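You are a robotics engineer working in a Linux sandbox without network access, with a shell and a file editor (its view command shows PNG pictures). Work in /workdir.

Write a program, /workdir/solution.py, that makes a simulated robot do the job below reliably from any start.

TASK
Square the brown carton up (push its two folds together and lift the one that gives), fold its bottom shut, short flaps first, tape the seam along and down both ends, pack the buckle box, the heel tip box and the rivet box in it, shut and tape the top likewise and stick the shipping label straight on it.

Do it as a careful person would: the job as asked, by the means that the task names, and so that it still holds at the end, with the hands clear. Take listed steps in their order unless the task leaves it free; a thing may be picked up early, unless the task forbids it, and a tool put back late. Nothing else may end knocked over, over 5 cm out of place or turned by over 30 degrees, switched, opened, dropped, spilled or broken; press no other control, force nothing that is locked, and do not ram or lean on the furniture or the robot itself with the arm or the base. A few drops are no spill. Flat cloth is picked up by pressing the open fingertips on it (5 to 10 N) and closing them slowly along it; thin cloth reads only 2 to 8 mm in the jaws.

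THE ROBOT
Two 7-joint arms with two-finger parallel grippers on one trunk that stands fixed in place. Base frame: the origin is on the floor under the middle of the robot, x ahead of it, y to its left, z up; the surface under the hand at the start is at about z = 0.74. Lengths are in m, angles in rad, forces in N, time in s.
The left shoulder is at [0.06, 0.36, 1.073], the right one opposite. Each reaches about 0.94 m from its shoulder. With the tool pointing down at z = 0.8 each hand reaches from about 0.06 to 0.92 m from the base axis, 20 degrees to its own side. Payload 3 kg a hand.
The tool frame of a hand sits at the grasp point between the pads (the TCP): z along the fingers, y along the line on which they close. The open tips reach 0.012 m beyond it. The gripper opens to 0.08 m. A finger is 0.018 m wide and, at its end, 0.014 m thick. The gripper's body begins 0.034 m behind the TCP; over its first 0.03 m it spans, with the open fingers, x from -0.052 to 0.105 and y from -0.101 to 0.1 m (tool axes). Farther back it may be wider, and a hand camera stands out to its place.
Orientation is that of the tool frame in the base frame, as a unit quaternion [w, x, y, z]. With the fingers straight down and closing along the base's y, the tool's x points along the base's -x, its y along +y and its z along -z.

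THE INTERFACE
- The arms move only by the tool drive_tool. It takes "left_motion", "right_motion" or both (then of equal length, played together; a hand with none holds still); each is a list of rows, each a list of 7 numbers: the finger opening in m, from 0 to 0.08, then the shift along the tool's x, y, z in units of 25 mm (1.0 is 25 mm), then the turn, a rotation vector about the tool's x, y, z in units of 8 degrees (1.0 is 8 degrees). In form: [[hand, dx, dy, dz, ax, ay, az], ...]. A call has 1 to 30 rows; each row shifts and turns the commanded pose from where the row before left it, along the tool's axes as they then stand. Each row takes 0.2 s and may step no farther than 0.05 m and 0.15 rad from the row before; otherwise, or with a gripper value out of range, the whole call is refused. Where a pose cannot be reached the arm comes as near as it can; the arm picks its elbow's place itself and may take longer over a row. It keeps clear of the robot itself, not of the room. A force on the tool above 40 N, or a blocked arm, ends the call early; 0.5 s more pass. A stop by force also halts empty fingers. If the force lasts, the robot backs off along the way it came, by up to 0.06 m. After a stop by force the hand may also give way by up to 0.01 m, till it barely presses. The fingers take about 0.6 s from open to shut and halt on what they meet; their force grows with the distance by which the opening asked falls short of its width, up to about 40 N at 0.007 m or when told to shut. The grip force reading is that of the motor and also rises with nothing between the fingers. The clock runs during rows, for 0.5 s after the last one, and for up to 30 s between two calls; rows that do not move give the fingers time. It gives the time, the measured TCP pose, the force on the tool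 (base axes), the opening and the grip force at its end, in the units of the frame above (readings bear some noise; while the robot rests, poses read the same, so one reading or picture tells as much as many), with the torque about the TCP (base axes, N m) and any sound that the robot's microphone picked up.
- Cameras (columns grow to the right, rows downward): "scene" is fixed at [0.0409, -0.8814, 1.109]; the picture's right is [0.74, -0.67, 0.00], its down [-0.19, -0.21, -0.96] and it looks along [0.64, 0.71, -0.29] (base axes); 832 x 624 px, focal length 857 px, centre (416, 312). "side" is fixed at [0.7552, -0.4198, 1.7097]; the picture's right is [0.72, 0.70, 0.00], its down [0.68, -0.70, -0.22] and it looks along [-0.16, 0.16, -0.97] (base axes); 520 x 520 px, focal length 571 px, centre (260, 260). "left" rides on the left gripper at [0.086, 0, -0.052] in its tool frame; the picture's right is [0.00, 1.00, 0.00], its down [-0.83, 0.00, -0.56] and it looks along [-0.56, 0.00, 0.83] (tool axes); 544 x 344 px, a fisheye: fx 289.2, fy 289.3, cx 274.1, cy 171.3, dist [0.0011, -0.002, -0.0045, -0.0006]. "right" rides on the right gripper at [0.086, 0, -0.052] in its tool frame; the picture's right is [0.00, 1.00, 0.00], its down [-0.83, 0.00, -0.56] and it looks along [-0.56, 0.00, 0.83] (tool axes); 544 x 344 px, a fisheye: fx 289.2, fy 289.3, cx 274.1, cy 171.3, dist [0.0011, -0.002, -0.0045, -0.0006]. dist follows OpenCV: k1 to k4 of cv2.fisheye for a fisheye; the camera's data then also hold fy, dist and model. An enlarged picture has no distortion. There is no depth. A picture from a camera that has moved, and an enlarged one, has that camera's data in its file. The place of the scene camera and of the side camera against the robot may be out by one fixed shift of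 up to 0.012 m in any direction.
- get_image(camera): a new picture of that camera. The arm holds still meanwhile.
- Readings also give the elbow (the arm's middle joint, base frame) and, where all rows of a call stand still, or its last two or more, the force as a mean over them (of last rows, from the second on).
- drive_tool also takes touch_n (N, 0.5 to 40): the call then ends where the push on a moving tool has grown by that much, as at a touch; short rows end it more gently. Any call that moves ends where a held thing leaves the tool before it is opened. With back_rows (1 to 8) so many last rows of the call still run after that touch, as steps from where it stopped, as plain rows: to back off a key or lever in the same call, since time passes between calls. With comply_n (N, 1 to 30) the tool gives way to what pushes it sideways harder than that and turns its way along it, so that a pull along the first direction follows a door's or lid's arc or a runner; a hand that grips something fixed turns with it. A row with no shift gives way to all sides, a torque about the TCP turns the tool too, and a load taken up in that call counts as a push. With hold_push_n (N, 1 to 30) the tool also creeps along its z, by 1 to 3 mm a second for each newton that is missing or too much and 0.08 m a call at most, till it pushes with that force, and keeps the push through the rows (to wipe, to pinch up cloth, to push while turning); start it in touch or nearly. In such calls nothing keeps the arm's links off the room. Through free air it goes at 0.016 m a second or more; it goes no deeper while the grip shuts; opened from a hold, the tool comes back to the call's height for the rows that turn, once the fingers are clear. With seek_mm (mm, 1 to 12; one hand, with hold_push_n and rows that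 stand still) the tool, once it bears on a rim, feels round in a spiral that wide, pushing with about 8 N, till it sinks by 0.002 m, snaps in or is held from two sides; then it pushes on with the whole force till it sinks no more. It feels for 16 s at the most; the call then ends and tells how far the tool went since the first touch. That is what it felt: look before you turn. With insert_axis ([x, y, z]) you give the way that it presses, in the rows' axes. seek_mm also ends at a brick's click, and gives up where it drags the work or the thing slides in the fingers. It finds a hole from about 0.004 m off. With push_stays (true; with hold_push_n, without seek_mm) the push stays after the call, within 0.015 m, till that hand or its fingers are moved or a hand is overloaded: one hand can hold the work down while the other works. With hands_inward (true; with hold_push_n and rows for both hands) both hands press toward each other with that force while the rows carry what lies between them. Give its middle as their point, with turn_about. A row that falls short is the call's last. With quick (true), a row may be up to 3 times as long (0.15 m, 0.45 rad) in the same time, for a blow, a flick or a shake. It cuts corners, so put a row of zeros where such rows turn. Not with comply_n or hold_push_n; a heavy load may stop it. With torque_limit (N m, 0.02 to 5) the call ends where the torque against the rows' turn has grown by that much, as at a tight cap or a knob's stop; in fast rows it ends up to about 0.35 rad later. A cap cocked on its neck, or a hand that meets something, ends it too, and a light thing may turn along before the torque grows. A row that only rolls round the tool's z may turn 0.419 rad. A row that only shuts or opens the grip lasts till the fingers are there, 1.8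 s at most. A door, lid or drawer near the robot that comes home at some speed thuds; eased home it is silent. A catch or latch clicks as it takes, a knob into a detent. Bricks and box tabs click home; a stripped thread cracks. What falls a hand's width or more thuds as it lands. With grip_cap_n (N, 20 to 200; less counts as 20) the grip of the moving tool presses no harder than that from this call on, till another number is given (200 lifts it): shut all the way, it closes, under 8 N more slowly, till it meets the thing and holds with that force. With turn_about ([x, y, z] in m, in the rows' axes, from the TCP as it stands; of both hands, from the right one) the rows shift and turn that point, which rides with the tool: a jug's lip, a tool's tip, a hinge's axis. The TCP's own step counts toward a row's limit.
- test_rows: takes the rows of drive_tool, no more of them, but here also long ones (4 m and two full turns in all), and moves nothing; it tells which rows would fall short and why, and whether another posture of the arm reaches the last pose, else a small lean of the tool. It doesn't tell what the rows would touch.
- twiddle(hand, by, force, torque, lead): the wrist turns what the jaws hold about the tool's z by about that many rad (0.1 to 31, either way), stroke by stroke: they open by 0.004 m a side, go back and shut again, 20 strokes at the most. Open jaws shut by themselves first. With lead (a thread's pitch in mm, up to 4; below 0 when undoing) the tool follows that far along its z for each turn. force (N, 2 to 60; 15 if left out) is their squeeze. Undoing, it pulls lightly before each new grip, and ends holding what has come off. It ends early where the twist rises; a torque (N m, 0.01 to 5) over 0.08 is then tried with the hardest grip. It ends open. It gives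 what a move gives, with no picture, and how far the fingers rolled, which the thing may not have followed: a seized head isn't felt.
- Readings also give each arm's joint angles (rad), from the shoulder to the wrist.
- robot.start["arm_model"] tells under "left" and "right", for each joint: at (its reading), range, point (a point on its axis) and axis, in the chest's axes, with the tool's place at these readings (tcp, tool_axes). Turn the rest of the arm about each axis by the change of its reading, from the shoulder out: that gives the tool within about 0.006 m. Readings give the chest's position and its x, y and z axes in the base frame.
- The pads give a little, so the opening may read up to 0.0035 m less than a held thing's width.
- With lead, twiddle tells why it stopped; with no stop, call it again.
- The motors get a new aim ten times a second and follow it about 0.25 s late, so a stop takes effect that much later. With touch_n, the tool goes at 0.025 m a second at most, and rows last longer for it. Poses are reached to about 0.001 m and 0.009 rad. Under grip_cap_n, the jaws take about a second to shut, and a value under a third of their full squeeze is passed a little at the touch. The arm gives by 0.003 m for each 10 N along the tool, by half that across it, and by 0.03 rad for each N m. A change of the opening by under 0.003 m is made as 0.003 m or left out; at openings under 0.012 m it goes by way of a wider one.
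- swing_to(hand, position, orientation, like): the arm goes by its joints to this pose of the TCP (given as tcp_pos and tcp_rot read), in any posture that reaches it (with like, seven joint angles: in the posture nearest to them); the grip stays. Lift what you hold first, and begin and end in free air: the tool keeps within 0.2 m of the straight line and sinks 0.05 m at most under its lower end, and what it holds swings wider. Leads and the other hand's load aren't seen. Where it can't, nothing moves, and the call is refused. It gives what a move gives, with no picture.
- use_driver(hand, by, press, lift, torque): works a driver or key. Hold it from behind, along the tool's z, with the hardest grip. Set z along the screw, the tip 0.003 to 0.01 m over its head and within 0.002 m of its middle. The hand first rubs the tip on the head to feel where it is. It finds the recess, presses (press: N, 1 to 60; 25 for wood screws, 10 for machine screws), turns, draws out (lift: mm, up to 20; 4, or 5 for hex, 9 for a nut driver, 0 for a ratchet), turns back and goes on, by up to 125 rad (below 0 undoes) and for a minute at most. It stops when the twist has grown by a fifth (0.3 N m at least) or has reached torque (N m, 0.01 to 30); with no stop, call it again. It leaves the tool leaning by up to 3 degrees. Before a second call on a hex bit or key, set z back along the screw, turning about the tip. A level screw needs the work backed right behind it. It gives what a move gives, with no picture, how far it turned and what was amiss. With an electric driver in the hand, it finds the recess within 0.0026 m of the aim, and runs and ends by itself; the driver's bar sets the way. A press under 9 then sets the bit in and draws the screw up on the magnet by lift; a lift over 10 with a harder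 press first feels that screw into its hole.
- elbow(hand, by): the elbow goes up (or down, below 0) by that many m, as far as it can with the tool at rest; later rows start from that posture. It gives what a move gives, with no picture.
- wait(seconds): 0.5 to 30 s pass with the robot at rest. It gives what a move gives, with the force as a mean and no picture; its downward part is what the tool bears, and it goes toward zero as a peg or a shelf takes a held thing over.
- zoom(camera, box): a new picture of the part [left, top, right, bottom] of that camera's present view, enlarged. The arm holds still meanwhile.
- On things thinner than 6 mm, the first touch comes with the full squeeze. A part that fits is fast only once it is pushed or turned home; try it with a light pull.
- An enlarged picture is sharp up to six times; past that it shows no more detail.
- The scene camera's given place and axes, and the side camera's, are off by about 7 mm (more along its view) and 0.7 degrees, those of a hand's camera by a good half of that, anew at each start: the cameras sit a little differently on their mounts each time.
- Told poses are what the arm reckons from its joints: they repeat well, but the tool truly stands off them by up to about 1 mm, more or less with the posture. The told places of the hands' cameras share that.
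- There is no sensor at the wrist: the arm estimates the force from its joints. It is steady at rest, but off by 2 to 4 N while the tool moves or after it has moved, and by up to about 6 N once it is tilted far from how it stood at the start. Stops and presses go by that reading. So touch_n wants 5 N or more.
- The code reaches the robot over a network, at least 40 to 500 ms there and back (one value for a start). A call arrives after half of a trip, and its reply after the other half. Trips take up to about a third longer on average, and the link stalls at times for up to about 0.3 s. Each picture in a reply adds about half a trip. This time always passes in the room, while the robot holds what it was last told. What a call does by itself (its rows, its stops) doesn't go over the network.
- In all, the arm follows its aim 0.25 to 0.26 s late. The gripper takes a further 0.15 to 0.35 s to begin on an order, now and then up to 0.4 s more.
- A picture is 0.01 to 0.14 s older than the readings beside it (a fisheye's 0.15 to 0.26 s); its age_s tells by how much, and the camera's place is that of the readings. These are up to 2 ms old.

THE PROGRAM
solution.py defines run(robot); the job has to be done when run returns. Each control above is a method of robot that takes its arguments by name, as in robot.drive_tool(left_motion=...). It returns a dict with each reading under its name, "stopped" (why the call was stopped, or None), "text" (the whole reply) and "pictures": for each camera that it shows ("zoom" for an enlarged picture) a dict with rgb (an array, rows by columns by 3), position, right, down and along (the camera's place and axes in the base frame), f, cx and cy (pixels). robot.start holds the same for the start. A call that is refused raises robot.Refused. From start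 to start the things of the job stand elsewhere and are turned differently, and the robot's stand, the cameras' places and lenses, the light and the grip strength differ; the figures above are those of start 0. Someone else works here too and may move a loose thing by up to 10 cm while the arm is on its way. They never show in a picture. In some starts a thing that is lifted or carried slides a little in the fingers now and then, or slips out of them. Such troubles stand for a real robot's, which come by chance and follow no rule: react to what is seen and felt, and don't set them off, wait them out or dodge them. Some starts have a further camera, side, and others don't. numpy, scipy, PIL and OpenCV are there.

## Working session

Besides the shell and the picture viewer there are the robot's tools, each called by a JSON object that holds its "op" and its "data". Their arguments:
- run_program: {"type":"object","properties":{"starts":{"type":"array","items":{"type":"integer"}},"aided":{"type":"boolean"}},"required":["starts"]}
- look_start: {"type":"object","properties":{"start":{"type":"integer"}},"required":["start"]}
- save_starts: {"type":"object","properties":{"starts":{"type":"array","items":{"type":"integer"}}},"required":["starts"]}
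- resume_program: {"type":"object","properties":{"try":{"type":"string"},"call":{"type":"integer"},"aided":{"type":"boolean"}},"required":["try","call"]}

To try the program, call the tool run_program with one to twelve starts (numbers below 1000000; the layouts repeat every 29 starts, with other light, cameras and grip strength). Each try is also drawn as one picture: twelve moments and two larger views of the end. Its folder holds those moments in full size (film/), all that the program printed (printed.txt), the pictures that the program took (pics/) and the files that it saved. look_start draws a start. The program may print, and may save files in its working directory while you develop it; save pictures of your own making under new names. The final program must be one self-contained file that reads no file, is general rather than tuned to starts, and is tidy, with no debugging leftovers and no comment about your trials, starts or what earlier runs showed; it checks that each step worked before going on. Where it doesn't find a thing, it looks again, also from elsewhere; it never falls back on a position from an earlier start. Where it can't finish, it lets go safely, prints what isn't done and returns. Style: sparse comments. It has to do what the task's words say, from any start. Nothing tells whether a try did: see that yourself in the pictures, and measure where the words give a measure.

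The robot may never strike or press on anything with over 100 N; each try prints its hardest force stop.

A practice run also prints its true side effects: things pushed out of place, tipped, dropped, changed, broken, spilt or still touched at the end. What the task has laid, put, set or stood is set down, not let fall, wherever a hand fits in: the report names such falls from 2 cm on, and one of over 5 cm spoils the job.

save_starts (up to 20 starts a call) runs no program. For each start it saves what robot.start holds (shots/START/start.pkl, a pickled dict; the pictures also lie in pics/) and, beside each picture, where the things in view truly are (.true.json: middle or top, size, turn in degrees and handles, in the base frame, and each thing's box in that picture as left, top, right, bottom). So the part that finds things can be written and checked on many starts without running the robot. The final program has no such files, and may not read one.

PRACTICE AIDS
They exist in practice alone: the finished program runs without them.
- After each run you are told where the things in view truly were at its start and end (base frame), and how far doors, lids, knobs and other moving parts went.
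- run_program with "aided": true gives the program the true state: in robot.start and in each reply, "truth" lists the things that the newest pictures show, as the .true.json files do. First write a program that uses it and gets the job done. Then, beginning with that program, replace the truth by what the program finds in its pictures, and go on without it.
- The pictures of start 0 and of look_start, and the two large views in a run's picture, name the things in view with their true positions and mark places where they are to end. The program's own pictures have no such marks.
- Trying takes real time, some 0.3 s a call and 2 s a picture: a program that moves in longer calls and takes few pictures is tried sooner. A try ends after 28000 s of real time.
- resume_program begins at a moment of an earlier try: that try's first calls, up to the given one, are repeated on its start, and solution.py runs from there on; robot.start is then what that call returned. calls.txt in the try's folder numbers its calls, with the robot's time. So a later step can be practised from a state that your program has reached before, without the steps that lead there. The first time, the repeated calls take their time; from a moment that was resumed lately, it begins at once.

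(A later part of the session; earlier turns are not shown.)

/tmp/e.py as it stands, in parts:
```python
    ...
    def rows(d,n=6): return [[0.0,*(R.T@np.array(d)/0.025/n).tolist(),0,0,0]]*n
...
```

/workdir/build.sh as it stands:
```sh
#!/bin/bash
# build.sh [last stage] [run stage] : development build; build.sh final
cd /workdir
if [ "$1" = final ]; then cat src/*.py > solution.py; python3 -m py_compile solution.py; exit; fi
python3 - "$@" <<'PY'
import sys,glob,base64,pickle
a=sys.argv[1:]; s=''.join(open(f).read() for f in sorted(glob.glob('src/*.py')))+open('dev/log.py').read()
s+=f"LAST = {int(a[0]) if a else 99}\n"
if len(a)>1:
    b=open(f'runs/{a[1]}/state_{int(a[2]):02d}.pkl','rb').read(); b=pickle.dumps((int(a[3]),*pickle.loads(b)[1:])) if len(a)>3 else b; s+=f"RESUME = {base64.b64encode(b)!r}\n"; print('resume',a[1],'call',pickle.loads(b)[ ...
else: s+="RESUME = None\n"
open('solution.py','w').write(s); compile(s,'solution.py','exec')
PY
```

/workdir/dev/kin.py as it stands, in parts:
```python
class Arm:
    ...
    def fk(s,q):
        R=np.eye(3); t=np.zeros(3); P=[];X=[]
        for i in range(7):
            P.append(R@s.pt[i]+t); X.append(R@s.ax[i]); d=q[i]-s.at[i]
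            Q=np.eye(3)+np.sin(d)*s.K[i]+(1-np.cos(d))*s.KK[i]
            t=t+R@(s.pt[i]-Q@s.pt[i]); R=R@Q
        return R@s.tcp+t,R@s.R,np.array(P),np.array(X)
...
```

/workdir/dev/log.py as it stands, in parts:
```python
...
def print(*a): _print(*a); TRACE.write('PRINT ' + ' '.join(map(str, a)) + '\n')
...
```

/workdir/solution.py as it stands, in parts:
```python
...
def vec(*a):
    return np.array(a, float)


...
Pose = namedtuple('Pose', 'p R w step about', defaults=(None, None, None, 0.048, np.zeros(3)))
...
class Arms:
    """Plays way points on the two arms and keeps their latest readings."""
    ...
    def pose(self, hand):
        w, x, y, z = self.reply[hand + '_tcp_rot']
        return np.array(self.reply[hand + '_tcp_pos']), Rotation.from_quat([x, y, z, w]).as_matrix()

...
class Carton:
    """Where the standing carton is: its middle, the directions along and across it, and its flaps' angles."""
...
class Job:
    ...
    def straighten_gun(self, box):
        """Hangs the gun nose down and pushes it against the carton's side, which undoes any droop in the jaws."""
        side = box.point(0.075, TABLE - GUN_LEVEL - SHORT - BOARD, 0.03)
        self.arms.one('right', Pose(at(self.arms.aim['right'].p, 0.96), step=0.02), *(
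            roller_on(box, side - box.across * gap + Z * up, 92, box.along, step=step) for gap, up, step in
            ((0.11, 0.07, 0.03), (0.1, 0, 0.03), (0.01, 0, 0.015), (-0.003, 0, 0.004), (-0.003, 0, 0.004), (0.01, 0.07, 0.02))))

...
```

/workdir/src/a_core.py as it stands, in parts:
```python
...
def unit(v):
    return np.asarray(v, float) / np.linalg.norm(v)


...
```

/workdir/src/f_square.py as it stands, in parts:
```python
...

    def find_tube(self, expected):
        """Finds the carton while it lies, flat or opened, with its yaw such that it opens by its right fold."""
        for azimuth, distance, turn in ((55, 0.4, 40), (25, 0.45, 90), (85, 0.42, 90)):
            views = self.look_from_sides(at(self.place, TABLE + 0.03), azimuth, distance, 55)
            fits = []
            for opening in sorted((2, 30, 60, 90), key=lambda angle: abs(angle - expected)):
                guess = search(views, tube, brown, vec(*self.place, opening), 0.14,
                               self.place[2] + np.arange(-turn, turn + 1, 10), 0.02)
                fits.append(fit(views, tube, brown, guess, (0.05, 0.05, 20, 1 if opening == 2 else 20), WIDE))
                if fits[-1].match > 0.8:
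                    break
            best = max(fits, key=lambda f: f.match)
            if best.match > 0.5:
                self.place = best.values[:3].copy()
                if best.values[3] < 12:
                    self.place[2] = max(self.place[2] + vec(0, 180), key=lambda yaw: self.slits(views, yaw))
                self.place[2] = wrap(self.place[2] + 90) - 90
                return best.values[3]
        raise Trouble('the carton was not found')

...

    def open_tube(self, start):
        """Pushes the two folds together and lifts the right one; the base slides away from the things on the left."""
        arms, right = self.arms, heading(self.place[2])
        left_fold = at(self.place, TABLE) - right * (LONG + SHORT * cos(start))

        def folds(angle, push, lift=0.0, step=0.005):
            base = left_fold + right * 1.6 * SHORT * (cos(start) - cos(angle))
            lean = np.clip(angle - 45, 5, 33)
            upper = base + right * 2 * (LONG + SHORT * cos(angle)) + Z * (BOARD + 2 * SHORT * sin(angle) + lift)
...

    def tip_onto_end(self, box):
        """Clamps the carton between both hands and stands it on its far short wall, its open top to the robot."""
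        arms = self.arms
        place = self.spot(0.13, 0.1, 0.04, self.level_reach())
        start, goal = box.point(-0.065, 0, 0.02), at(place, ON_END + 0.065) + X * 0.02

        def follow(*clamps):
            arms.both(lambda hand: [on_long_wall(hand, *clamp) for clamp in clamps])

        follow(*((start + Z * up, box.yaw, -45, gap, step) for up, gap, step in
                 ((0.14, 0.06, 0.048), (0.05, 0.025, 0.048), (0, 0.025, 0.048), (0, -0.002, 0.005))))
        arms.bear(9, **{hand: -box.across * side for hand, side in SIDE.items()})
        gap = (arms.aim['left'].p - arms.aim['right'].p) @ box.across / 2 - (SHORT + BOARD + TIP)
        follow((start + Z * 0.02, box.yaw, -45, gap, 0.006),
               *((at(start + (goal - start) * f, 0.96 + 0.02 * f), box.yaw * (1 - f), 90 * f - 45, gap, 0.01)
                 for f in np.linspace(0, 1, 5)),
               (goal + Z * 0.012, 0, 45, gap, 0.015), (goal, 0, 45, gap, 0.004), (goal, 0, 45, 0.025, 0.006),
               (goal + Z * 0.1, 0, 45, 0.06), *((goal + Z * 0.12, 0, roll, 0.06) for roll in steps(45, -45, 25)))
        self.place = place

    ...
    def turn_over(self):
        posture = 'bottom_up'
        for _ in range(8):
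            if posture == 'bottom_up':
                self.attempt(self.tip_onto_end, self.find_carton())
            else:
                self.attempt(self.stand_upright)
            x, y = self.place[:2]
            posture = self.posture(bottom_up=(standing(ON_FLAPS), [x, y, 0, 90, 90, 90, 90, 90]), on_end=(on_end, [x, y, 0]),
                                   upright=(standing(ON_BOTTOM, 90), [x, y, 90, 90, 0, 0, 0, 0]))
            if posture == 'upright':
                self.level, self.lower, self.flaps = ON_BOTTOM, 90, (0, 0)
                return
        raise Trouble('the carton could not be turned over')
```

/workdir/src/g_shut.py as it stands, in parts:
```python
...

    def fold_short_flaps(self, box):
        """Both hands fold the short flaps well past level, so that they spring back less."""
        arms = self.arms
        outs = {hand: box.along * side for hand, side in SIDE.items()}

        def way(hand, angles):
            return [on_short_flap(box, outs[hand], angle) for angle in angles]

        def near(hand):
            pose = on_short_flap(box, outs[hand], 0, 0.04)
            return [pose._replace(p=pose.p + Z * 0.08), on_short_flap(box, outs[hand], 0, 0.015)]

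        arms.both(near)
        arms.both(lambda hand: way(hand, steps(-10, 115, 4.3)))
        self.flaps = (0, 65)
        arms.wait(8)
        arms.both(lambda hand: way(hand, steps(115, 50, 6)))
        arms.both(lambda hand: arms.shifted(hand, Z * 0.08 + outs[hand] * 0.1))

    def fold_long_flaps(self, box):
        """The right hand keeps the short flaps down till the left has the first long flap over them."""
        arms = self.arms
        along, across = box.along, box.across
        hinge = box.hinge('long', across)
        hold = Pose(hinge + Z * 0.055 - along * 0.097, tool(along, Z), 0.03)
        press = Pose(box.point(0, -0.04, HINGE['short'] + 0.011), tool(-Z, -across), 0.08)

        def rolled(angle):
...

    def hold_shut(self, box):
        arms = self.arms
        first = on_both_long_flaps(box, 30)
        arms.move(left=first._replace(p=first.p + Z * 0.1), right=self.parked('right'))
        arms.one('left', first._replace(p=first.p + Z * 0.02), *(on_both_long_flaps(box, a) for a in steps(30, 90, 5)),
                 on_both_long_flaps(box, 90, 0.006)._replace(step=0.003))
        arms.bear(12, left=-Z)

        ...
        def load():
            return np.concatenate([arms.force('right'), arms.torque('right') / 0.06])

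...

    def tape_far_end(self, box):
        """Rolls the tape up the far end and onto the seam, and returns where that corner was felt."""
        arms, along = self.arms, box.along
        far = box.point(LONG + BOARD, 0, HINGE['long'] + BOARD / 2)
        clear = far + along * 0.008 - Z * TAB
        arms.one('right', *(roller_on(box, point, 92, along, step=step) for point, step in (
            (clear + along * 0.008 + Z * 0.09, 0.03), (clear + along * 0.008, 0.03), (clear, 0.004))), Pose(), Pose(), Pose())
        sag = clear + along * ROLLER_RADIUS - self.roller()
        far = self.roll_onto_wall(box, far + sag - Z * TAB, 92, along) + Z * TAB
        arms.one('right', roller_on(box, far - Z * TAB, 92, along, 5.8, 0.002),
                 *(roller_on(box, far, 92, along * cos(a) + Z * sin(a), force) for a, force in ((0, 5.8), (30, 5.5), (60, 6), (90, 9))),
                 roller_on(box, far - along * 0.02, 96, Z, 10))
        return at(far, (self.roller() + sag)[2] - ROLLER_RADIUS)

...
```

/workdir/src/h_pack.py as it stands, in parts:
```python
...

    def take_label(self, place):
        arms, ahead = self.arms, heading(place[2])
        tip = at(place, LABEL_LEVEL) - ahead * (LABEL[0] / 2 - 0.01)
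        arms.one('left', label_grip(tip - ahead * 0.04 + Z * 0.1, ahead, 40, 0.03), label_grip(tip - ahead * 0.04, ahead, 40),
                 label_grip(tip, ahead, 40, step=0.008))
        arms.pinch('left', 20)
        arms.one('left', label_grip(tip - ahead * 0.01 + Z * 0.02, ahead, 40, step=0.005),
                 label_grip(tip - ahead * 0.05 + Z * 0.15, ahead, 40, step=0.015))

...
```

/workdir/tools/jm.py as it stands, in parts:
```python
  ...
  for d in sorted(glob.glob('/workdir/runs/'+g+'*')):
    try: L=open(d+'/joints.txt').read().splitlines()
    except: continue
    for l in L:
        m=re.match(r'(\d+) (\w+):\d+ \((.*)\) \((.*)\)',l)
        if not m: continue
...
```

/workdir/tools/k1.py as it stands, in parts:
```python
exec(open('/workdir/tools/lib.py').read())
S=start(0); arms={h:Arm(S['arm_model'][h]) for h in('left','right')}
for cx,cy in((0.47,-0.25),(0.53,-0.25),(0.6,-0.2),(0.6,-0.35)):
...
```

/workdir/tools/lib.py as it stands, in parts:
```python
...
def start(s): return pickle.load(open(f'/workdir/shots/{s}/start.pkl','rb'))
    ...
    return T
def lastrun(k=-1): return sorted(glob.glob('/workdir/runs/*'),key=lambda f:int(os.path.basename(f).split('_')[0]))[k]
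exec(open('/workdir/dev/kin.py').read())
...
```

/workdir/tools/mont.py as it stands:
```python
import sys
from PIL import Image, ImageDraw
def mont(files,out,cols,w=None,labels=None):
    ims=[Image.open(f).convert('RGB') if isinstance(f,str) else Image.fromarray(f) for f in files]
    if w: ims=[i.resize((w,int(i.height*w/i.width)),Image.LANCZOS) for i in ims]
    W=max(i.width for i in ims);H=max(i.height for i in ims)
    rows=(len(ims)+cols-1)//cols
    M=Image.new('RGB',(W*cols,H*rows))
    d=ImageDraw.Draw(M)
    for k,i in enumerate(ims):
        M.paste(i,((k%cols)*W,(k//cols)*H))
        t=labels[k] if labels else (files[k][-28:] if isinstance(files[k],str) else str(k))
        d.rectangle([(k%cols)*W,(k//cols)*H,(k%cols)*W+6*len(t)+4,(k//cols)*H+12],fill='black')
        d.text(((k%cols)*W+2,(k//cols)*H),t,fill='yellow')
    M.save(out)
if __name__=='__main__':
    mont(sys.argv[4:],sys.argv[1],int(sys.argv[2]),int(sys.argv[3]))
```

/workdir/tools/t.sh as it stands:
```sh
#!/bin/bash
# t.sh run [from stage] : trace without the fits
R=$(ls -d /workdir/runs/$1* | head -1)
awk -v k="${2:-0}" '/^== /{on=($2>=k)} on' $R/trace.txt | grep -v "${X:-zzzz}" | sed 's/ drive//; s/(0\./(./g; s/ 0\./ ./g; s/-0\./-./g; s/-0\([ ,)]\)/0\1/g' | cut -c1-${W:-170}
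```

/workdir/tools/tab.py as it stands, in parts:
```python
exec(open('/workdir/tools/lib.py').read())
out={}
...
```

```bash
cd /workdir && cat > tools/sw.py <<'E'
# sw.py runs... : swivel (deg, + = elbow outward) at each look of the carton
import sys,glob,re
exec(open('/workdir/tools/lib.py').read())
S=start(0); AR={h:Arm(S['arm_model'][h]) for h in ('left','right')}
def swivel(h,q):
    _,_,P,X=AR[h].fk(q); n=np.cross(P[4]-P[1],P[3]-P[1]); n/=np.linalg.norm(n); d=unit(P[4]-P[1]); up=unit(np.array([0,0,1.])-d*d[2])
    e=P[3]-P[1]; e=unit(e-d*(e@d)); return np.degrees(np.arctan2(np.cross(up,e)@d,up@e))*(-1 if h=='left' else 1)
if __name__=='__main__':
  for g in sys.argv[1:]:
    for d in sorted(glob.glob('/workdir/runs/'+g+'*')):
        out=[];last=None
        for l in open(d+'/joints.txt'):
            m=re.match(r'(\d+) (\w+):\d+ \((.*)\) \((.*)\)',l)
            if m.group(2) in('find_carton','find_tube','posture','rise','bear'): continue
            if m.group(2)!=last and m.group(2) in ('open_tube','upend','fold_short_flaps','fold_long_flaps','hold_shut','tape_far_end','tip_onto_end','put_in','take_label'):
                out.append(m.group(2)[:6].replace('fold_','f')+':%.0f/%.0f'%tuple(swivel(h,np.array(m.group(k).split(),float)) for h,k in (('left',3),('right',4))))
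            last=m.group(2)
        print(d.split('/')[-1].replace('start',''),' '.join(out))
E
python3 tools/sw.py 069_start1 069_start3 069_start9 069_start21 060_start0 058_start4 | cut -c1-330
```

```text
069_1 open_t:14/-0 upend:3/8 fs:10/1 fl:28/-0 hold_s:25/10 tape_f:27/-3 tape_f:27/-3 tip_on:87/-15 tip_on:93/-19
069_10 open_t:15/-3 upend:8/8 fs:9/1 fl:21/-0 hold_s:19/12 tape_f:20/-6 tape_f:20/-6
069_3 open_t:12/-0 upend:6/4 fs:7/0 fl:16/0 hold_s:14/6 tape_f:13/2 tape_f:13/2 tip_on:19/-10 upend:-34/5 put_in:46/-0 put_in:46/19 put_in:55/1 put_in:55/13 put_in:-14/1 put_in:-14/5 fs:40/-1 fl:29/0 hold_s:28/2 tape_f:30/11 tape_f:30/10 take_l:21/1
069_9 open_t:13/-2 upend:7/7 fs:10/-2 fl:19/-1 hold_s:17/9 tape_f:17/1 tape_f:17/2 tip_on:29/-9 upend:-74/6 put_in:16/8 put_in:-27/8 put_in:17/10 put_in:-18/10 put_in:17/12 put_in:-5/12 fs:-20/-9 fl:-71/-6 hold_s:-42/16 tape_f:-41/-3 tape_f:-41/-4 take_l:-49/11
069_21 open_t:18/-12 upend:5/5 fs:10/-3 fl:8/1 hold_s:9/10 hold_s:-176/6 hold_s:3/6
060_0 open_t:13/-4 upend:3/11 fs:8/1 fl:24/2 hold_s:23/14 hold_s:30/15 hold_s:-43/16 tip_on:-28/-26 upend:5/16 put_in:46/-6 put_in:46/-0 put_in:54/-7 put_in:54/-1 put_in:-13/-8 put_in:-13/-5 fs:40/23 fl:30/28 hold_s:31/39 take_l:20/41
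058_4 open_t:10/-1 upend:10/9 fs:11/2 fl:24/6 hold_s:30/15 tip_on:78/-32 upend:7/20 put_in:14/19 put_in:24/19 put_in:15/20 put_in:14/20 put_in:14/23 put_in:-6/23 fs:-17/22 fl:-45/30 hold_s:-34/38 take_l:-43/10
```

```bash
cd /workdir && ls -t dev | head -5; cat dev/$(ls -t dev | grep '^e' | head -1) | head -30
```

```text
e63.py
e61.py
log.py
x1.py
e2.py
def tape_seam(self, box):
    arms, along, across = self.arms, box.along, box.across
    top = HINGE['long'] + BOARD / 2
    near = box.point(-LONG - BOARD, 0, top)
    arms.one('right', Pose(at(arms.aim['right'].p, 0.96), step=0.02), roller_on(box, near - across * 0.2 + Z * 0.02, 50, -along, step=0.03), roller_on(box, near - across * 0.12 - along * 0.01 - Z * 0.05, 42, -along, step=0.03), roller_on(box, near - along * 0.01 - Z * 0.05, 42, -along, step=0.03))
    arms.bear(18, left=-Z)
    for tilt, skew, aside, down in ((28, 0, 0, 0.045), (42, 0, 0, 0.045), (42, 4, 0, 0.045), (42, -4, 0, 0.045), (42, 0, 0, 0.015), (28, 4, 0, 0.045), (42, 0, -0.04, 0.045)):
        TRACE.write(f'-- {tilt} {skew}\n')
        b = Carton(vec(*box.middle[:2], box.yaw + skew, 90, 90, 90, 90, 90), self.level)
        point = near + across * aside - Z * down
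        arms.one('right', roller_on(b, point - along * 0.008, tilt, -along, step=0.02), roller_on(b, point - along * 0.005, tilt, -along), Pose(), Pose(), Pose())
        w = arms.width('right')
        for depth in np.arange(-0.001, 0.02, 0.001):
            arms.one('right', roller_on(b, point + along * depth, tilt, -along, 0, 0.0005), Pose(), Pose())
            if arms.heard('rip') or arms.width('right') > w + 0.0003: break
        if not arms.heard('rip'):
            arms.one('right', roller_on(b, point + along * depth - Z * 0.008, tilt, -along, 0, 0.002), Pose(), Pose())
        if arms.heard('rip'):
            with suppress(Short): self.cut_tape(box, point + along * 0.002)
        arms.one('right', roller_on(box, point - along * 0.012, 45, -along, step=0.008))
    arms.one('right', roller_on(box, point - along * 0.022 + Z * 0.015 - across * 0.19, 56, -along, step=0.02))
    arms.one('left', arms.shifted('left', Z * 0.03, step=0.01), arms.shifted('left', Z * 0.11 + across * 0.12))
    arms.one('right', roller_on(box, near + along * 0.05 + Z * 0.02 - across * 0.25, 62, step=0.025))
def tape_shut(self):
    box = self.fold_flaps(); self.tape_once(box); self.is_taped(self.find_carton())
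Job.tape_seam = tape_seam; Job.tape_shut = tape_shut

_b = on_both_long_flaps
def on_both_long_flaps(box, angle, press=0.0):
    p = _b(box, angle, press); return p._replace(p=p.p + box.along * 0.11)
```

```bash
cd /workdir && cat > dev/e70.py <<'E'

_play = Arms.play
def play(self, rows, options):
    n = len(next(iter(rows.values()))) - 1
    for a in range(0, n, 3):
        s = _play(self, {h: p[a:a + 4] for h, p in rows.items()}, options)
        if s: return s
def tape_shut(self):
    arms = self.arms
    arms.aim = {h: Pose(*arms.pose(h), w) for h, w in (('left', 0.033), ('right', 0.0))}
    self.has_gun = True; self.robot.n = 126
    box = Carton(vec(*self.place, 90, 90, 90, 90, 90), self.level)
    Arms.play = play
    self.straighten_gun(box)
Job.tape_shut = tape_shut
E
./build.sh 4 069_start21 4 && cat dev/e70.py >> solution.py
```

```text
resume 069_start21 call 107
```

{"op": "resume_program", "data": {"try": "069_start21", "call": 126, "aided": true}}

```text
start 21: the program ran to its end; ended at 277 s after 9 calls; force stops 0; side effects: ct carton back bottom is still touched; ct carton front bottom is still touched; picture: runs/070_start21/film.png
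truly, at the start (base frame, m): brown carton middle [0.63, -0.336, 0.742], turned -71.0 degrees; buckle box middle [0.618, 0.05, 0.766], turned -8.0 degrees; brown carton inside top [0.59, -0.35, 0.818], turned -71.0 degrees; heel tip box middle [0.606, -0.037, 0.767], turned -8.0 degrees; rivet box middle [0.595, -0.121, 0.764], turned -8.0 degrees; shipping label middle [0.78, -0.049, 0.815], turned -105.0 degrees; order board middle [0.597, -0.033, 0.744], turned -98.0 degrees; brown carton left bottom flap middle [0.542, -0.334, 0.748], turned to 0.0 degrees (shut 90.0, open 0.0); brown carton front bottom flap middle [0.548, -0.364, 0.742], turned to 0.0 degrees (shut 90.0, open 0.0); brown carton back bottom flap middle [0.596, -0.506, 0.751], turned to 0.0 degrees (shut 90.0, open 0.0); brown carton right bottom flap middle [0.609, -0.533, 0.744], turned to -0.0 degrees (shut 90.0, open 0.0); brown carton left wall middle [0.62, -0.308, 0.748], turned to 2.0 degrees (shut 90.0, open 0.0); brown carton back wall middle [0.678, -0.478, 0.751], turned to 178.0 degrees (shut 90.0, open 0.0); label feeder middle [0.816, -0.06, 0.777], turned -105.0 degrees; brown carton right wall middle [0.687, -0.507, 0.744], turned to 2.0 degrees (shut 90.0, open 0.0); brown carton left top flap middle [0.698, -0.281, 0.748], turned to 0.0 degrees (shut 90.0, open 0.0)
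truly, at the end (base frame, m): brown carton middle [0.584, -0.347, 0.864], turned 2.0 degrees; buckle box middle [0.618, 0.05, 0.766], turned -8.0 degrees; brown carton inside top [0.581, -0.27, 0.906], turned 2.0 degrees; heel tip box middle [0.606, -0.037, 0.767], turned -8.0 degrees; rivet box middle [0.595, -0.121, 0.764], turned -8.0 degrees; shipping label middle [0.78, -0.049, 0.815], turned -105.0 degrees; brown carton left bottom flap middle [0.512, -0.273, 0.909], turned to 89.5 degrees (shut 90.0, open 0.0); brown carton back bottom flap middle [0.58, -0.231, 0.914], turned to 86.5 degrees (shut 90.0, open 0.0); brown carton front bottom flap middle [0.582, -0.309, 0.914], turned to 86.9 degrees (shut 90.0, open 0.0); brown carton left wall middle [0.474, -0.274, 0.864], turned to 89.6 degrees (shut 90.0, open 0.0); brown carton back wall middle [0.578, -0.193, 0.864], turned to 90.4 degrees (shut 90.0, open 0.0); brown carton right bottom flap middle [0.65, -0.267, 0.909], turned to 89.5 degrees (shut 90.0, open 0.0); brown carton left top flap middle [0.474, -0.274, 0.782], turned to 0.0 degrees (shut 90.0, open 0.0); brown carton back top flap middle [0.578, -0.193, 0.778], turned to 0.4 degrees (shut 90.0, open 0.0); brown carton right wall middle [0.688, -0.265, 0.864], turned to 89.6 degrees (shut 90.0, open 0.0); brown carton front top flap middle [0.584, -0.346, 0.778], turned to 1.5 degrees (shut 90.0, open 0.0)
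truly, parts that move: brown carton left bottom flap turns from 90 (shut) to 0 (open) degrees: 0 at the start, 0 to 107.6 on the way, 89.5 at the end; brown carton front bottom flap turns from 90 (shut) to 0 (open) degrees: 0 at the start, -0.5 to 90.2 on the way, 86.9 at the end; brown carton back bottom flap turns from 90 (shut) to 0 (open) degrees: 0 at the start, -2 to 90.3 on the way, 86.5 at the end; brown carton right bottom flap turns from 90 (shut) to 0 (open) degrees: -0 at the start, -0 to 114.2 on the way, 89.5 at the end; brown carton left wall turns from 90 (shut) to 0 (open) degrees: 2 at the start, 2 to 134.4 on the way, 89.6 at the end; brown carton back wall turns from 90 (shut) to 0 (open) degrees: 178 at the start, 45.6 to 178 on the way, 90.4 at the end; brown carton right wall turns from 90 (shut) to 0 (open) degrees: 2 at the start, 2 to 134.4 on the way, 89.6 at the end; brown carton left top flap turns from 90 (shut) to 0 (open) degrees: 0 at the start, 0 to 0 on the way, 0 at the end
FAILED 4 tape_shut: Slipped('a held thing slipped out') at tape_shut:1640 straighten_gun:1297 one:206 move:174 play:1632 play:191
```

```bash
cd /workdir && sed -E 's/ C\(.*T:[-0-9,]*//; s/L\([^)]*\) F\([^)]*\) w[0-9.]+//; s/([ (-])0\./\1./g' runs/070_start21/trace.txt | cut -c1-170 | head -12; python3 - <<'E'
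import pickle,numpy as np
from scipy.spatial.transform import Rotation as Ro
for n,w,T,H in pickle.load(open('/workdir/runs/070_start21/things.pkl','rb')):
    g=T.get('red tape gun'); p,q,wd=H['right']; R=Ro.from_quat([*q[1:],q[0]]).as_matrix()
    print(n, g and np.round(R.T@np.subtract(g[0],p)*1000), g, np.round(R[:,2],2))
E
```

```text
== 4 tape_shut after call 107
127 265s straighten_gun:1297 drive  R(.596 -.749 .860) F(-1 1 -5) w22.0 T0.14 G26
128 266s straighten_gun:1297 drive  R(.596 -.748 .920) F(-1 1 -5) w22.0 T0.28 G26
129 268s straighten_gun:1297 drive  R(.595 -.720 .966) F(-0 0 -4) w22.0 T0.11 G26
130 269s straighten_gun:1297 drive  R(.599 -.640 .995) F(-0 -1 -3) w22.0 T0.05 G26
131 270s straighten_gun:1297 drive  R(.611 -.576 1.035) F(-1 1 -3) w22.0 T-.06 G26
132 272s straighten_gun:1297 drive  R(.629 -.529 1.079) F(1 -0 -1) w22.0 T0.01 G26
133 273s straighten_gun:1297 drive  R(.654 -.502 1.117) F(1 -0 -1) w22.0 T-.06 G26
134 275s straighten_gun:1297 drive  R(.681 -.487 1.143) F(2 0 0) w22.0 T-.13 G26
135 277s straighten_gun:1297 drive  R(.710 -.480 1.152) F(2 -0 5) w0.0 T-.33 G14 STOP row 3 (right hand): the held thing left the tool; the commanded pose i SOUND heard: 
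PRINT FAILED 4 tape_shut: Slipped('a held thing slipped out') at tape_shut:1640 straighten_gun:1297 one:206 move:174 play:1632 play:191
== end after call 135
127 [-46.  18.   2.] ([0.643, -0.736, 0.857], -6.0, 1) [-0.01  0.   -1.  ]
128 [-45.  18.   3.] ([0.643, -0.736, 0.917], -6.0, 1) [-0.  0. -1.]
129 [-45.  17.   2.] ([0.643, -0.711, 0.964], -10.0, 5) [-0.01  0.08 -1.  ]
130 [-46.  18.   3.] ([0.648, -0.64, 0.991], -21.0, 18) [-0.02  0.31 -0.95]
131 [-45.  18.   3.] ([0.658, -0.583, 1.026], -30.0, 32) [-0.03  0.52 -0.85]
132 [-45.  18.   3.] ([0.672, -0.541, 1.061], -37.0, 45) [-0.04  0.71 -0.71]
133 [-44.  18.   3.] ([0.691, -0.513, 1.089], -42.0, 59) [-0.05  0.85 -0.52]
134 [-45.  18.   4.] ([0.71, -0.494, 1.105], -45.0, 73) [-0.06  0.95 -0.31]
135 None None [-0.06  1.   -0.08]
```

```bash
cd /workdir && ls runs/070_start21 runs/070_start21/film runs/069_start21/film | tr '\n' ' '; python3 - <<'E'
from PIL import Image
import glob
W=Image.new('RGB',(1280,800))
a=Image.open('/workdir/runs/070_start21/film.png'); W.paste(a.crop((0,600,1280,1000)),(0,0))
for i,n in enumerate((175,177)):
    W.paste(Image.open(f'/workdir/runs/069_start21/pics/{n}_right.png').resize((632,400)),(i*640,400))
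W.save('/workdir/v/a.png')
E
```

```text
runs/069_start21/film: 00_0s.png 01_23s.png 02_41s.png 03_68s.png 04_90s.png 05_107s.png 06_135s.png 07_166s.png 08_198s.png 09_257s.png 10_306s.png 11_341s.png  runs/070_start21: calls.txt film film.png joints.txt printed.txt solution.py state_04.pkl things.pkl trace.txt  runs/070_start21/film: 00_0s.png 01_23s.png 02_41s.png 03_54s.png 04_74s.png 05_95s.png 06_116s.png 07_142s.png 08_176s.png 09_198s.png 10_243s.png 11_277s.png 
```

View /workdir/v/a.png

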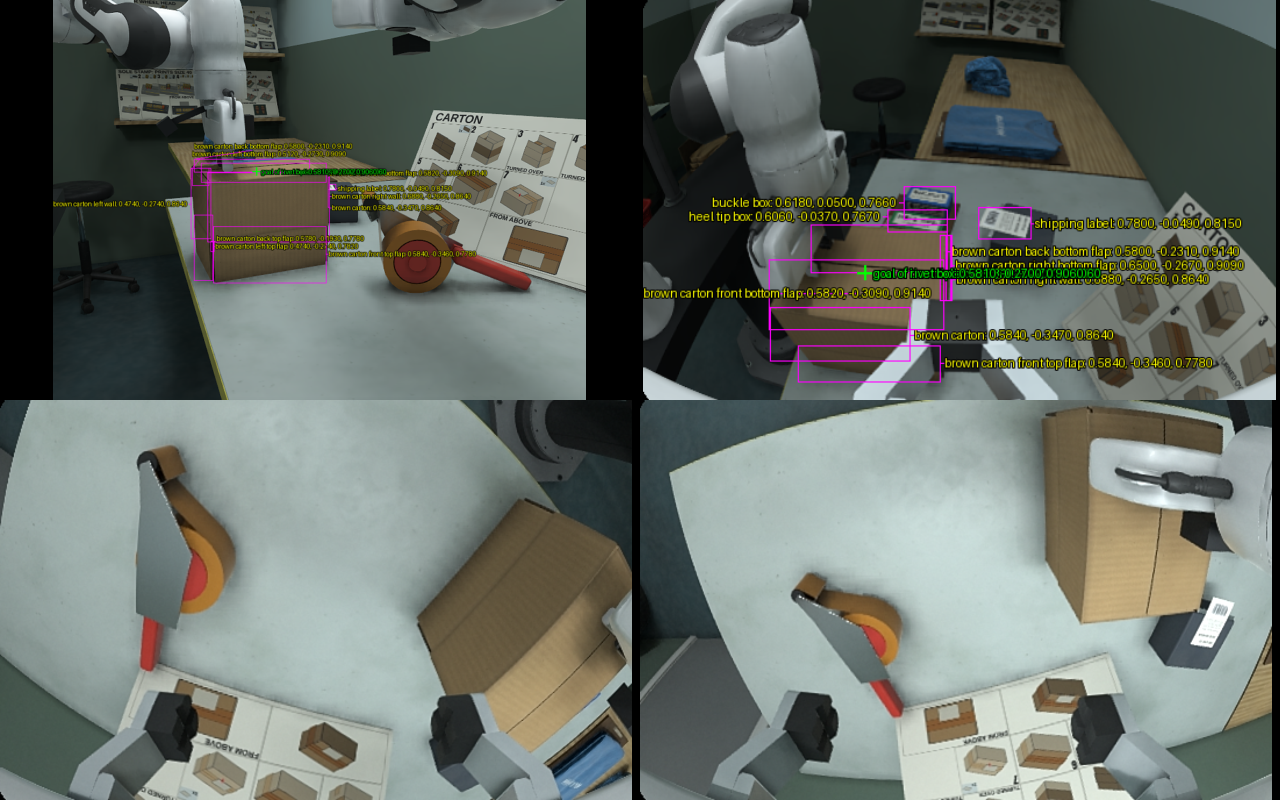

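```bash
cd /workdir
python3 - <<'E'
import pickle,glob,numpy as np
for d in sorted(glob.glob('runs/0[56]*')):
    try: rows=pickle.load(open(d+'/things.pkl','rb'))
    except: continue
    last={}; near={}; out=[]
    for n,w,T,H in rows:
        for k in last:
            if H and min(np.linalg.norm(np.subtract(H[h][0],last[k])) for h in H)<(0.3 if k=='brown carton' else 0.13): near[k]=w
        for k,(c,y,t) in T.items():
            if k in last and np.linalg.norm(np.subtract(c,last[k]))>0.012 and not near.get(k) and not (H and min(np.linalg.norm(np.subtract(H[h][0],c)) for h in H)<(0.3 if k=='brown carton' else 0.13)): out.append(f"{n}{w[:7]}:{k[:6]}{np.round(np.subtract(c,last[k])*1000).astype(int).tolist()}")
            last[k]=c
            if H: near[k]=w if min(np.linalg.norm(np.subtract(H[h][0],c)) for h in H)<(0.3 if k=='brown carton' else 0.13) else None
    if out: print(d[5:],' '.join(out)[:260])
E
```

```text
057_start16 192pick:79:folded[7, 3, -20]
058_start13 221pick:80:folded[-7, -3, 20] 228put_in::folded[7, 3, -20] 277turn_ca:buckle[38, 101, 0] 277turn_ca:heel t[93, 47, 1] 277turn_ca:rivet [-16, 158, 1]
058_start15 282turn_ca:buckle[49, 3, 0] 282turn_ca:heel t[99, -49, 1] 282turn_ca:rivet [-5, 52, 1]
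058_start4 272turn_ca:buckle[32, -45, 0] 272turn_ca:heel t[83, -101, 1] 272turn_ca:rivet [-21, 8, 1]
060_start0 277put_in::folded[8, 3, -20] 290find:80:folded[-8, -3, 20] 299put_in::folded[8, 3, -20] 312find:80:folded[-8, -3, 20] 321put_in::folded[8, 3, -20] 348turn_ca:buckle[54, 71, 1] 348turn_ca:heel t[106, 14, 1] 348turn_ca:rivet [-5, 123, 1]
060_start16 193pick:81:folded[7, 3, -20] 269turn_ca:buckle[49, 1, 1] 269turn_ca:heel t[106, -53, 1] 269turn_ca:rivet [-5, 57, 1]
060_start2 205find:80:folded[8, 3, -20] 227find:80:folded[-8, -3, 20] 229find:80:folded[8, 3, -20] 253find:80:folded[-8, -3, 20] 277pick:81:folded[8, 3, -20] 279pick:81:folded[-8, -3, 20] 280pick:81:folded[8, 3, -20] 283pick:82:folded[-8, -3, 20] 284put_in::folded[8, 3, 
060_start3 290find:80:folded[7, 3, -20] 297let_go::folded[-7, -3, 20] 307find:80:folded[7, 3, -20] 314let_go::folded[-7, -3, 20] 324find:80:folded[7, 3, -20] 331let_go::folded[-7, -3, 20] 341find:80:folded[7, 3, -20] 348let_go::folded[-7, -3, 20]
068_start5 276turn_ca:buckle[53, 1, 0] 276turn_ca:heel t[104, -43, 1] 276turn_ca:rivet [-3, 43, 1]
069_start1 92turn_ca:buckle[28, 15, 0] 92turn_ca:heel t[17, 23, 0] 92turn_ca:rivet [6, 30, 0] 116find_ca:order [18, 24, 0]
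069_start3 204pick:82:folded[7, 3, -20] 206pick:83:folded[-7, -3, 20] 211put_in::folded[7, 3, -20] 235put_in::folded[-7, -3, 20] 284turn_ca:buckle[50, 89, 1] 284turn_ca:heel t[111, 38, 1] 284turn_ca:rivet [0, 130, 1]
069_start6 179tape_se:brown [49, -171, -29]
069_start8 280pick:83:folded[-8, -3, 20] 285put_in::folded[8, 3, -20] 307put_in::folded[-8, -3, 20] 334turn_ca:buckle[46, 84, 0] 334turn_ca:heel t[101, 35, 1] 334turn_ca:rivet [-7, 132, 1]
069_start9 287turn_ca:buckle[28, -2, 1] 287turn_ca:heel t[80, -44, 0] 287turn_ca:rivet [-36, 50, 1]
```

```bash
cd /workdir && python3 - <<'E'
import pickle,numpy as np
rows=pickle.load(open('runs/069_start1/things.pkl','rb')); last=None
for n,w,T,H in rows:
    if 'buckle box' in T or 'order board' in T:
        v=(T.get('buckle box',[None])[0],T.get('order board',[None])[0])
        if 60<=n<=120 and H: print(n,w,v)
E
X='rise:\|fit ' W=170 tools/t.sh 069_start1 2 | sed -E 's/ w[0-9]+ B:.*T:[-0-9,]*//' | awk '$1>=76 && $1<=93'
```

```text
60 push_tube:1059 ([0.441, -0.003, 0.766], None)
61 rise:752 ([0.441, -0.003, 0.766], None)
62 find_tube:898 ([0.441, -0.003, 0.766], None)
65 upend:1066 ([0.441, -0.003, 0.766], [0.5, 0.058, 0.744])
66 upend:1067 ([0.441, -0.003, 0.766], None)
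67 upend:1068 ([0.441, -0.003, 0.766], None)
68 upend:1068 ([0.441, -0.003, 0.766], None)
69 upend:1071 ([0.441, -0.003, 0.766], None)
70 upend:1071 ([0.441, -0.003, 0.766], None)
71 upend:1075 ([0.441, -0.003, 0.766], None)
72 upend:1076 ([0.441, -0.003, 0.766], None)
73 rise:752 ([0.441, -0.003, 0.766], None)
74 posture:1104 ([0.441, -0.003, 0.766], None)
77 find_carton:1171 ([0.441, -0.003, 0.766], None)
80 fold_short_flaps:1208 ([0.441, -0.003, 0.766], None)
81 fold_short_flaps:1209 ([0.441, -0.003, 0.766], None)
82 fold_short_flaps:1211 ([0.441, -0.003, 0.766], None)
83 fold_short_flaps:1212 ([0.441, -0.003, 0.766], None)
84 fold_short_flaps:1213 ([0.441, -0.003, 0.766], [0.5, 0.058, 0.744])
85 find_carton:1171 ([0.441, -0.003, 0.766], None)
88 turn_carton:1183 ([0.441, -0.003, 0.766], None)
89 turn_carton:1184 ([0.441, -0.003, 0.766], None)
90 turn_carton:1185 ([0.441, -0.003, 0.766], None)
91 turn_carton:1185 ([0.441, -0.003, 0.766], None)
92 turn_carton:1192 ([0.469, 0.012, 0.766], None)
93 turn_carton:1193 ([0.469, 0.012, 0.766], None)
94 rise:752 ([0.469, 0.012, 0.766], None)
95 find_carton:1171 ([0.469, 0.012, 0.766], None)
98 fold_long_flaps:1226 ([0.469, 0.012, 0.766], None)
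99 fold_long_flaps:1228 ([0.469, 0.012, 0.766], None)
100 fold_long_flaps:1229 ([0.469, 0.012, 0.766], None)
101 fold_long_flaps:1230 ([0.469, 0.012, 0.766], None)
102 fold_long_flaps:1230 ([0.469, 0.012, 0.766], None)
103 fold_long_flaps:1232 ([0.469, 0.012, 0.766], None)
104 fold_long_flaps:1233 ([0.469, 0.012, 0.766], None)
105 fold_long_flaps:1234 ([0.469, 0.012, 0.766], None)
106 fold_long_flaps:1236 ([0.469, 0.012, 0.766], None)
107 fold_long_flaps:1236 ([0.469, 0.012, 0.766], None)
108 fold_long_flaps:1239 ([0.469, 0.012, 0.766], None)
109 fold_long_flaps:1240 ([0.469, 0.012, 0.766], None)
110 fold_long_flaps:1241 ([0.469, 0.012, 0.766], None)
111 fold_long_flaps:1242 ([0.469, 0.012, 0.766], None)
112 fold_long_flaps:1243 ([0.469, 0.012, 0.766], None)
113 fold_long_flaps:1244 ([0.469, 0.012, 0.766], None)
114 find_carton:1171 ([0.469, 0.012, 0.766], None)
117 find_carton:1171 ([0.469, 0.012, 0.766], [0.518, 0.082, 0.744])
120 hold_shut:1269 ([0.469, 0.012, 0.766], None)
77 146s find_carton:1171 L(.469 -.059 1.116) F(0 -1 0) w80.0 R(.469 -.323 1.117) F(-2 0 -1) w80.0 C(.592 -.206 .866) y90 t90
80 150s fold_short_flaps:1208 L(.493 -.050 .963) F(1 1 0) w0.0 R(.490 -.333 .963) F(-4 -1 -2) w0.0 C(.592 -.206 .866) y90 t90
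81 156s fold_short_flaps:1209 L(.493 -.129 .912) F(0 2 6) w0.0 R(.491 -.255 .912) F(-4 -5 8) w0.0 C(.593 -.207 .864) y89 t90
82 165s fold_short_flaps:1211 wait L(.493 -.129 .912) F(0 2 6) w0.0 R(.491 -.255 .912) F(-5 -5 9) w0.0 C(.593 -.207 .864) y89 t90
83 168s fold_short_flaps:1212 L(.493 -.116 .955) F(1 0 -1) w0.0 R(.490 -.266 .955) F(-3 -1 -2) w0.0 C(.593 -.205 .864) y89 t90
84 169s fold_short_flaps:1213 L(.493 -.017 1.034) F(1 0 0) w0.0 R(.489 -.365 1.034) F(-4 -1 -1) w0.0 C(.593 -.205 .864) y89 t90
85 172s find_carton:1171 L(.469 -.059 1.117) F(1 0 -1) w80.0 R(.468 -.324 1.117) F(-1 0 0) w79.6 C(.593 -.205 .864) y89 t90
88 175s turn_carton:1183 L(.469 .126 1.080) F(1 0 0) w80.0 R(.593 -.205 1.055) F(-1 -1 -1) w31.3 C(.593 -.205 .864) y89 t90
89 176s turn_carton:1184 R(.592 -.205 .965) F(-1 -1 2) w31.3 C(.593 -.205 .864) y89 t90
90 178s turn_carton:1185 R(.593 -.205 .965) F(-1 -1 2) w3.2 C(.593 -.205 .864) y89 t90
91 178s turn_carton:1185 R(.593 -.205 .965) F(-1 -1 2) w3.2 C(.593 -.205 .864) y89 t90
92 182s turn_carton:1192 R(.595 -.245 .967) F(-2 -1 -1) w3.2 C(.596 -.246 .866) y11 t91
93 183s turn_carton:1193 R(.595 -.245 .967) F(-2 -1 -1) w30.3 C(.596 -.248 .864) y11 t90
```

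```bash
cd /workdir && python3 - <<'E'
import pickle,glob,numpy as np
seen=0
for d in sorted(glob.glob('runs/0[56]*')):
    try: rows=pickle.load(open(d+'/things.pkl','rb'))
    except: continue
    first={}; done=set(); out=[]
    for n,w,T,H in rows:
        for k,(c,y,t) in T.items():
            if k in done or 'folded' in k: continue
            first.setdefault(k,c)
            if np.linalg.norm(np.subtract(c,first[k]))>0.008:
                done.add(k)
                if c[2]-first[k][2]<0.008 and not w.startswith(('drag_flat','open_tube','turn_ca')): out.append(f"{n}{w[:12]}:{k[:8]}{np.round(np.subtract(c,first[k])*1000).astype(int).tolist()}")
    if out and rows[0][0]<5: print(d[5:],' '.join(out)[:260])
E
grep -c "" runs/058_start16/trace.txt; X='rise:' W=170 tools/t.sh 058_start16 1 | sed -E 's/ B:.*T:[-0-9,]*//' | tail -12
```

```text
057_start4 40calibrate_ey:brown ca[24, 26, 0]
058_start4 37calibrate_ey:brown ca[25, 25, 0]
060_start0 21calibrate_ey:brown ca[-17, 69, 0]
060_start2 45calibrate_ey:brown ca[-39, 59, 0]
069_start1 116find_carton::order bo[18, 24, 0]
069_start10 37calibrate_ey:brown ca[-18, 21, 0]
069_start8 37calibrate_ey:brown ca[37, 50, 0]
44
33 44s calibrate_eyes:939 L(.421 -.055 .986) F(1 0 -1) w79.9 R(.421 -.316 .987) F(2 -1 0) w79.9 C(.529 -.111 .742) y-90 t0 w2
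36 47s calibrate_eyes:939 L(.574 -.071 .987) F(0 0 -1) w79.9 R(.575 -.300 .987) F(1 -1 0) w79.9 C(.529 -.111 .742) y-90 t0 w2
39 50s calibrate_eyes:939 L(.486 -.074 .987) F(-1 0 0) w79.9 R(.486 -.298 .987) F(2 -1 -1) w79.9 C(.529 -.111 .742) y-90 t0 w2
   calibrate calibrate_eyes (.5291 -.1857) (-89.9) m0.99 (.4 7.9 .8 -3.6 4.5 1.1) (1.7 1.3 .9 3.3 -7.4 -4.0)
42 58s open_tube:960 L(.529 .012 .755) F(0 -1 0) w40.1 R(.530 -.386 .756) F(0 -1 0) w40.1 C(.529 -.111 .742) y-90 t0 w2
43 64s open_tube:968 L(.530 -.003 .753) F(-1 16 1) w40.1 R(.530 -.374 .807) F(-1 -15 2) w40.1 C(.529 -.118 .742) y-90 t0 w21
44 68s open_tube:974 L(.528 -.048 .754) F(-2 3 0) w39.8 R(.531 -.363 .880) F(0 -3 0) w40.1 C(.528 -.165 .743) y-90 t0 w58 STOP row 18 (left hand):  40
PRINT Trying again: stopped in row 18 (left hand): the force on the tool passed its limit at 40 N (the readings are from after the stop); the commanded pose is now the me
45 69s let_go:862 L(.528 -.048 .754) F(0 2 -1) w59.8 R(.530 -.363 .880) F(0 -3 -1) w59.8 C(.527 -.165 .742) y-90 t0 w57
47 75s find_tube:873 L(.462 -.061 1.051) F(0 -1 -2) w79.9 R(.465 -.324 1.042) F(1 -3 -1) w79.9 C(.386 -.115 .809) y-82 t38 w63 STOP row 17 (right hand
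PRINT FAILED 1 square_up: Trouble('stopped in row 17 (right hand): the force on the tool passed its limit at 48 N (the readings are from after the stop); the commanded po
== end after call 47
```

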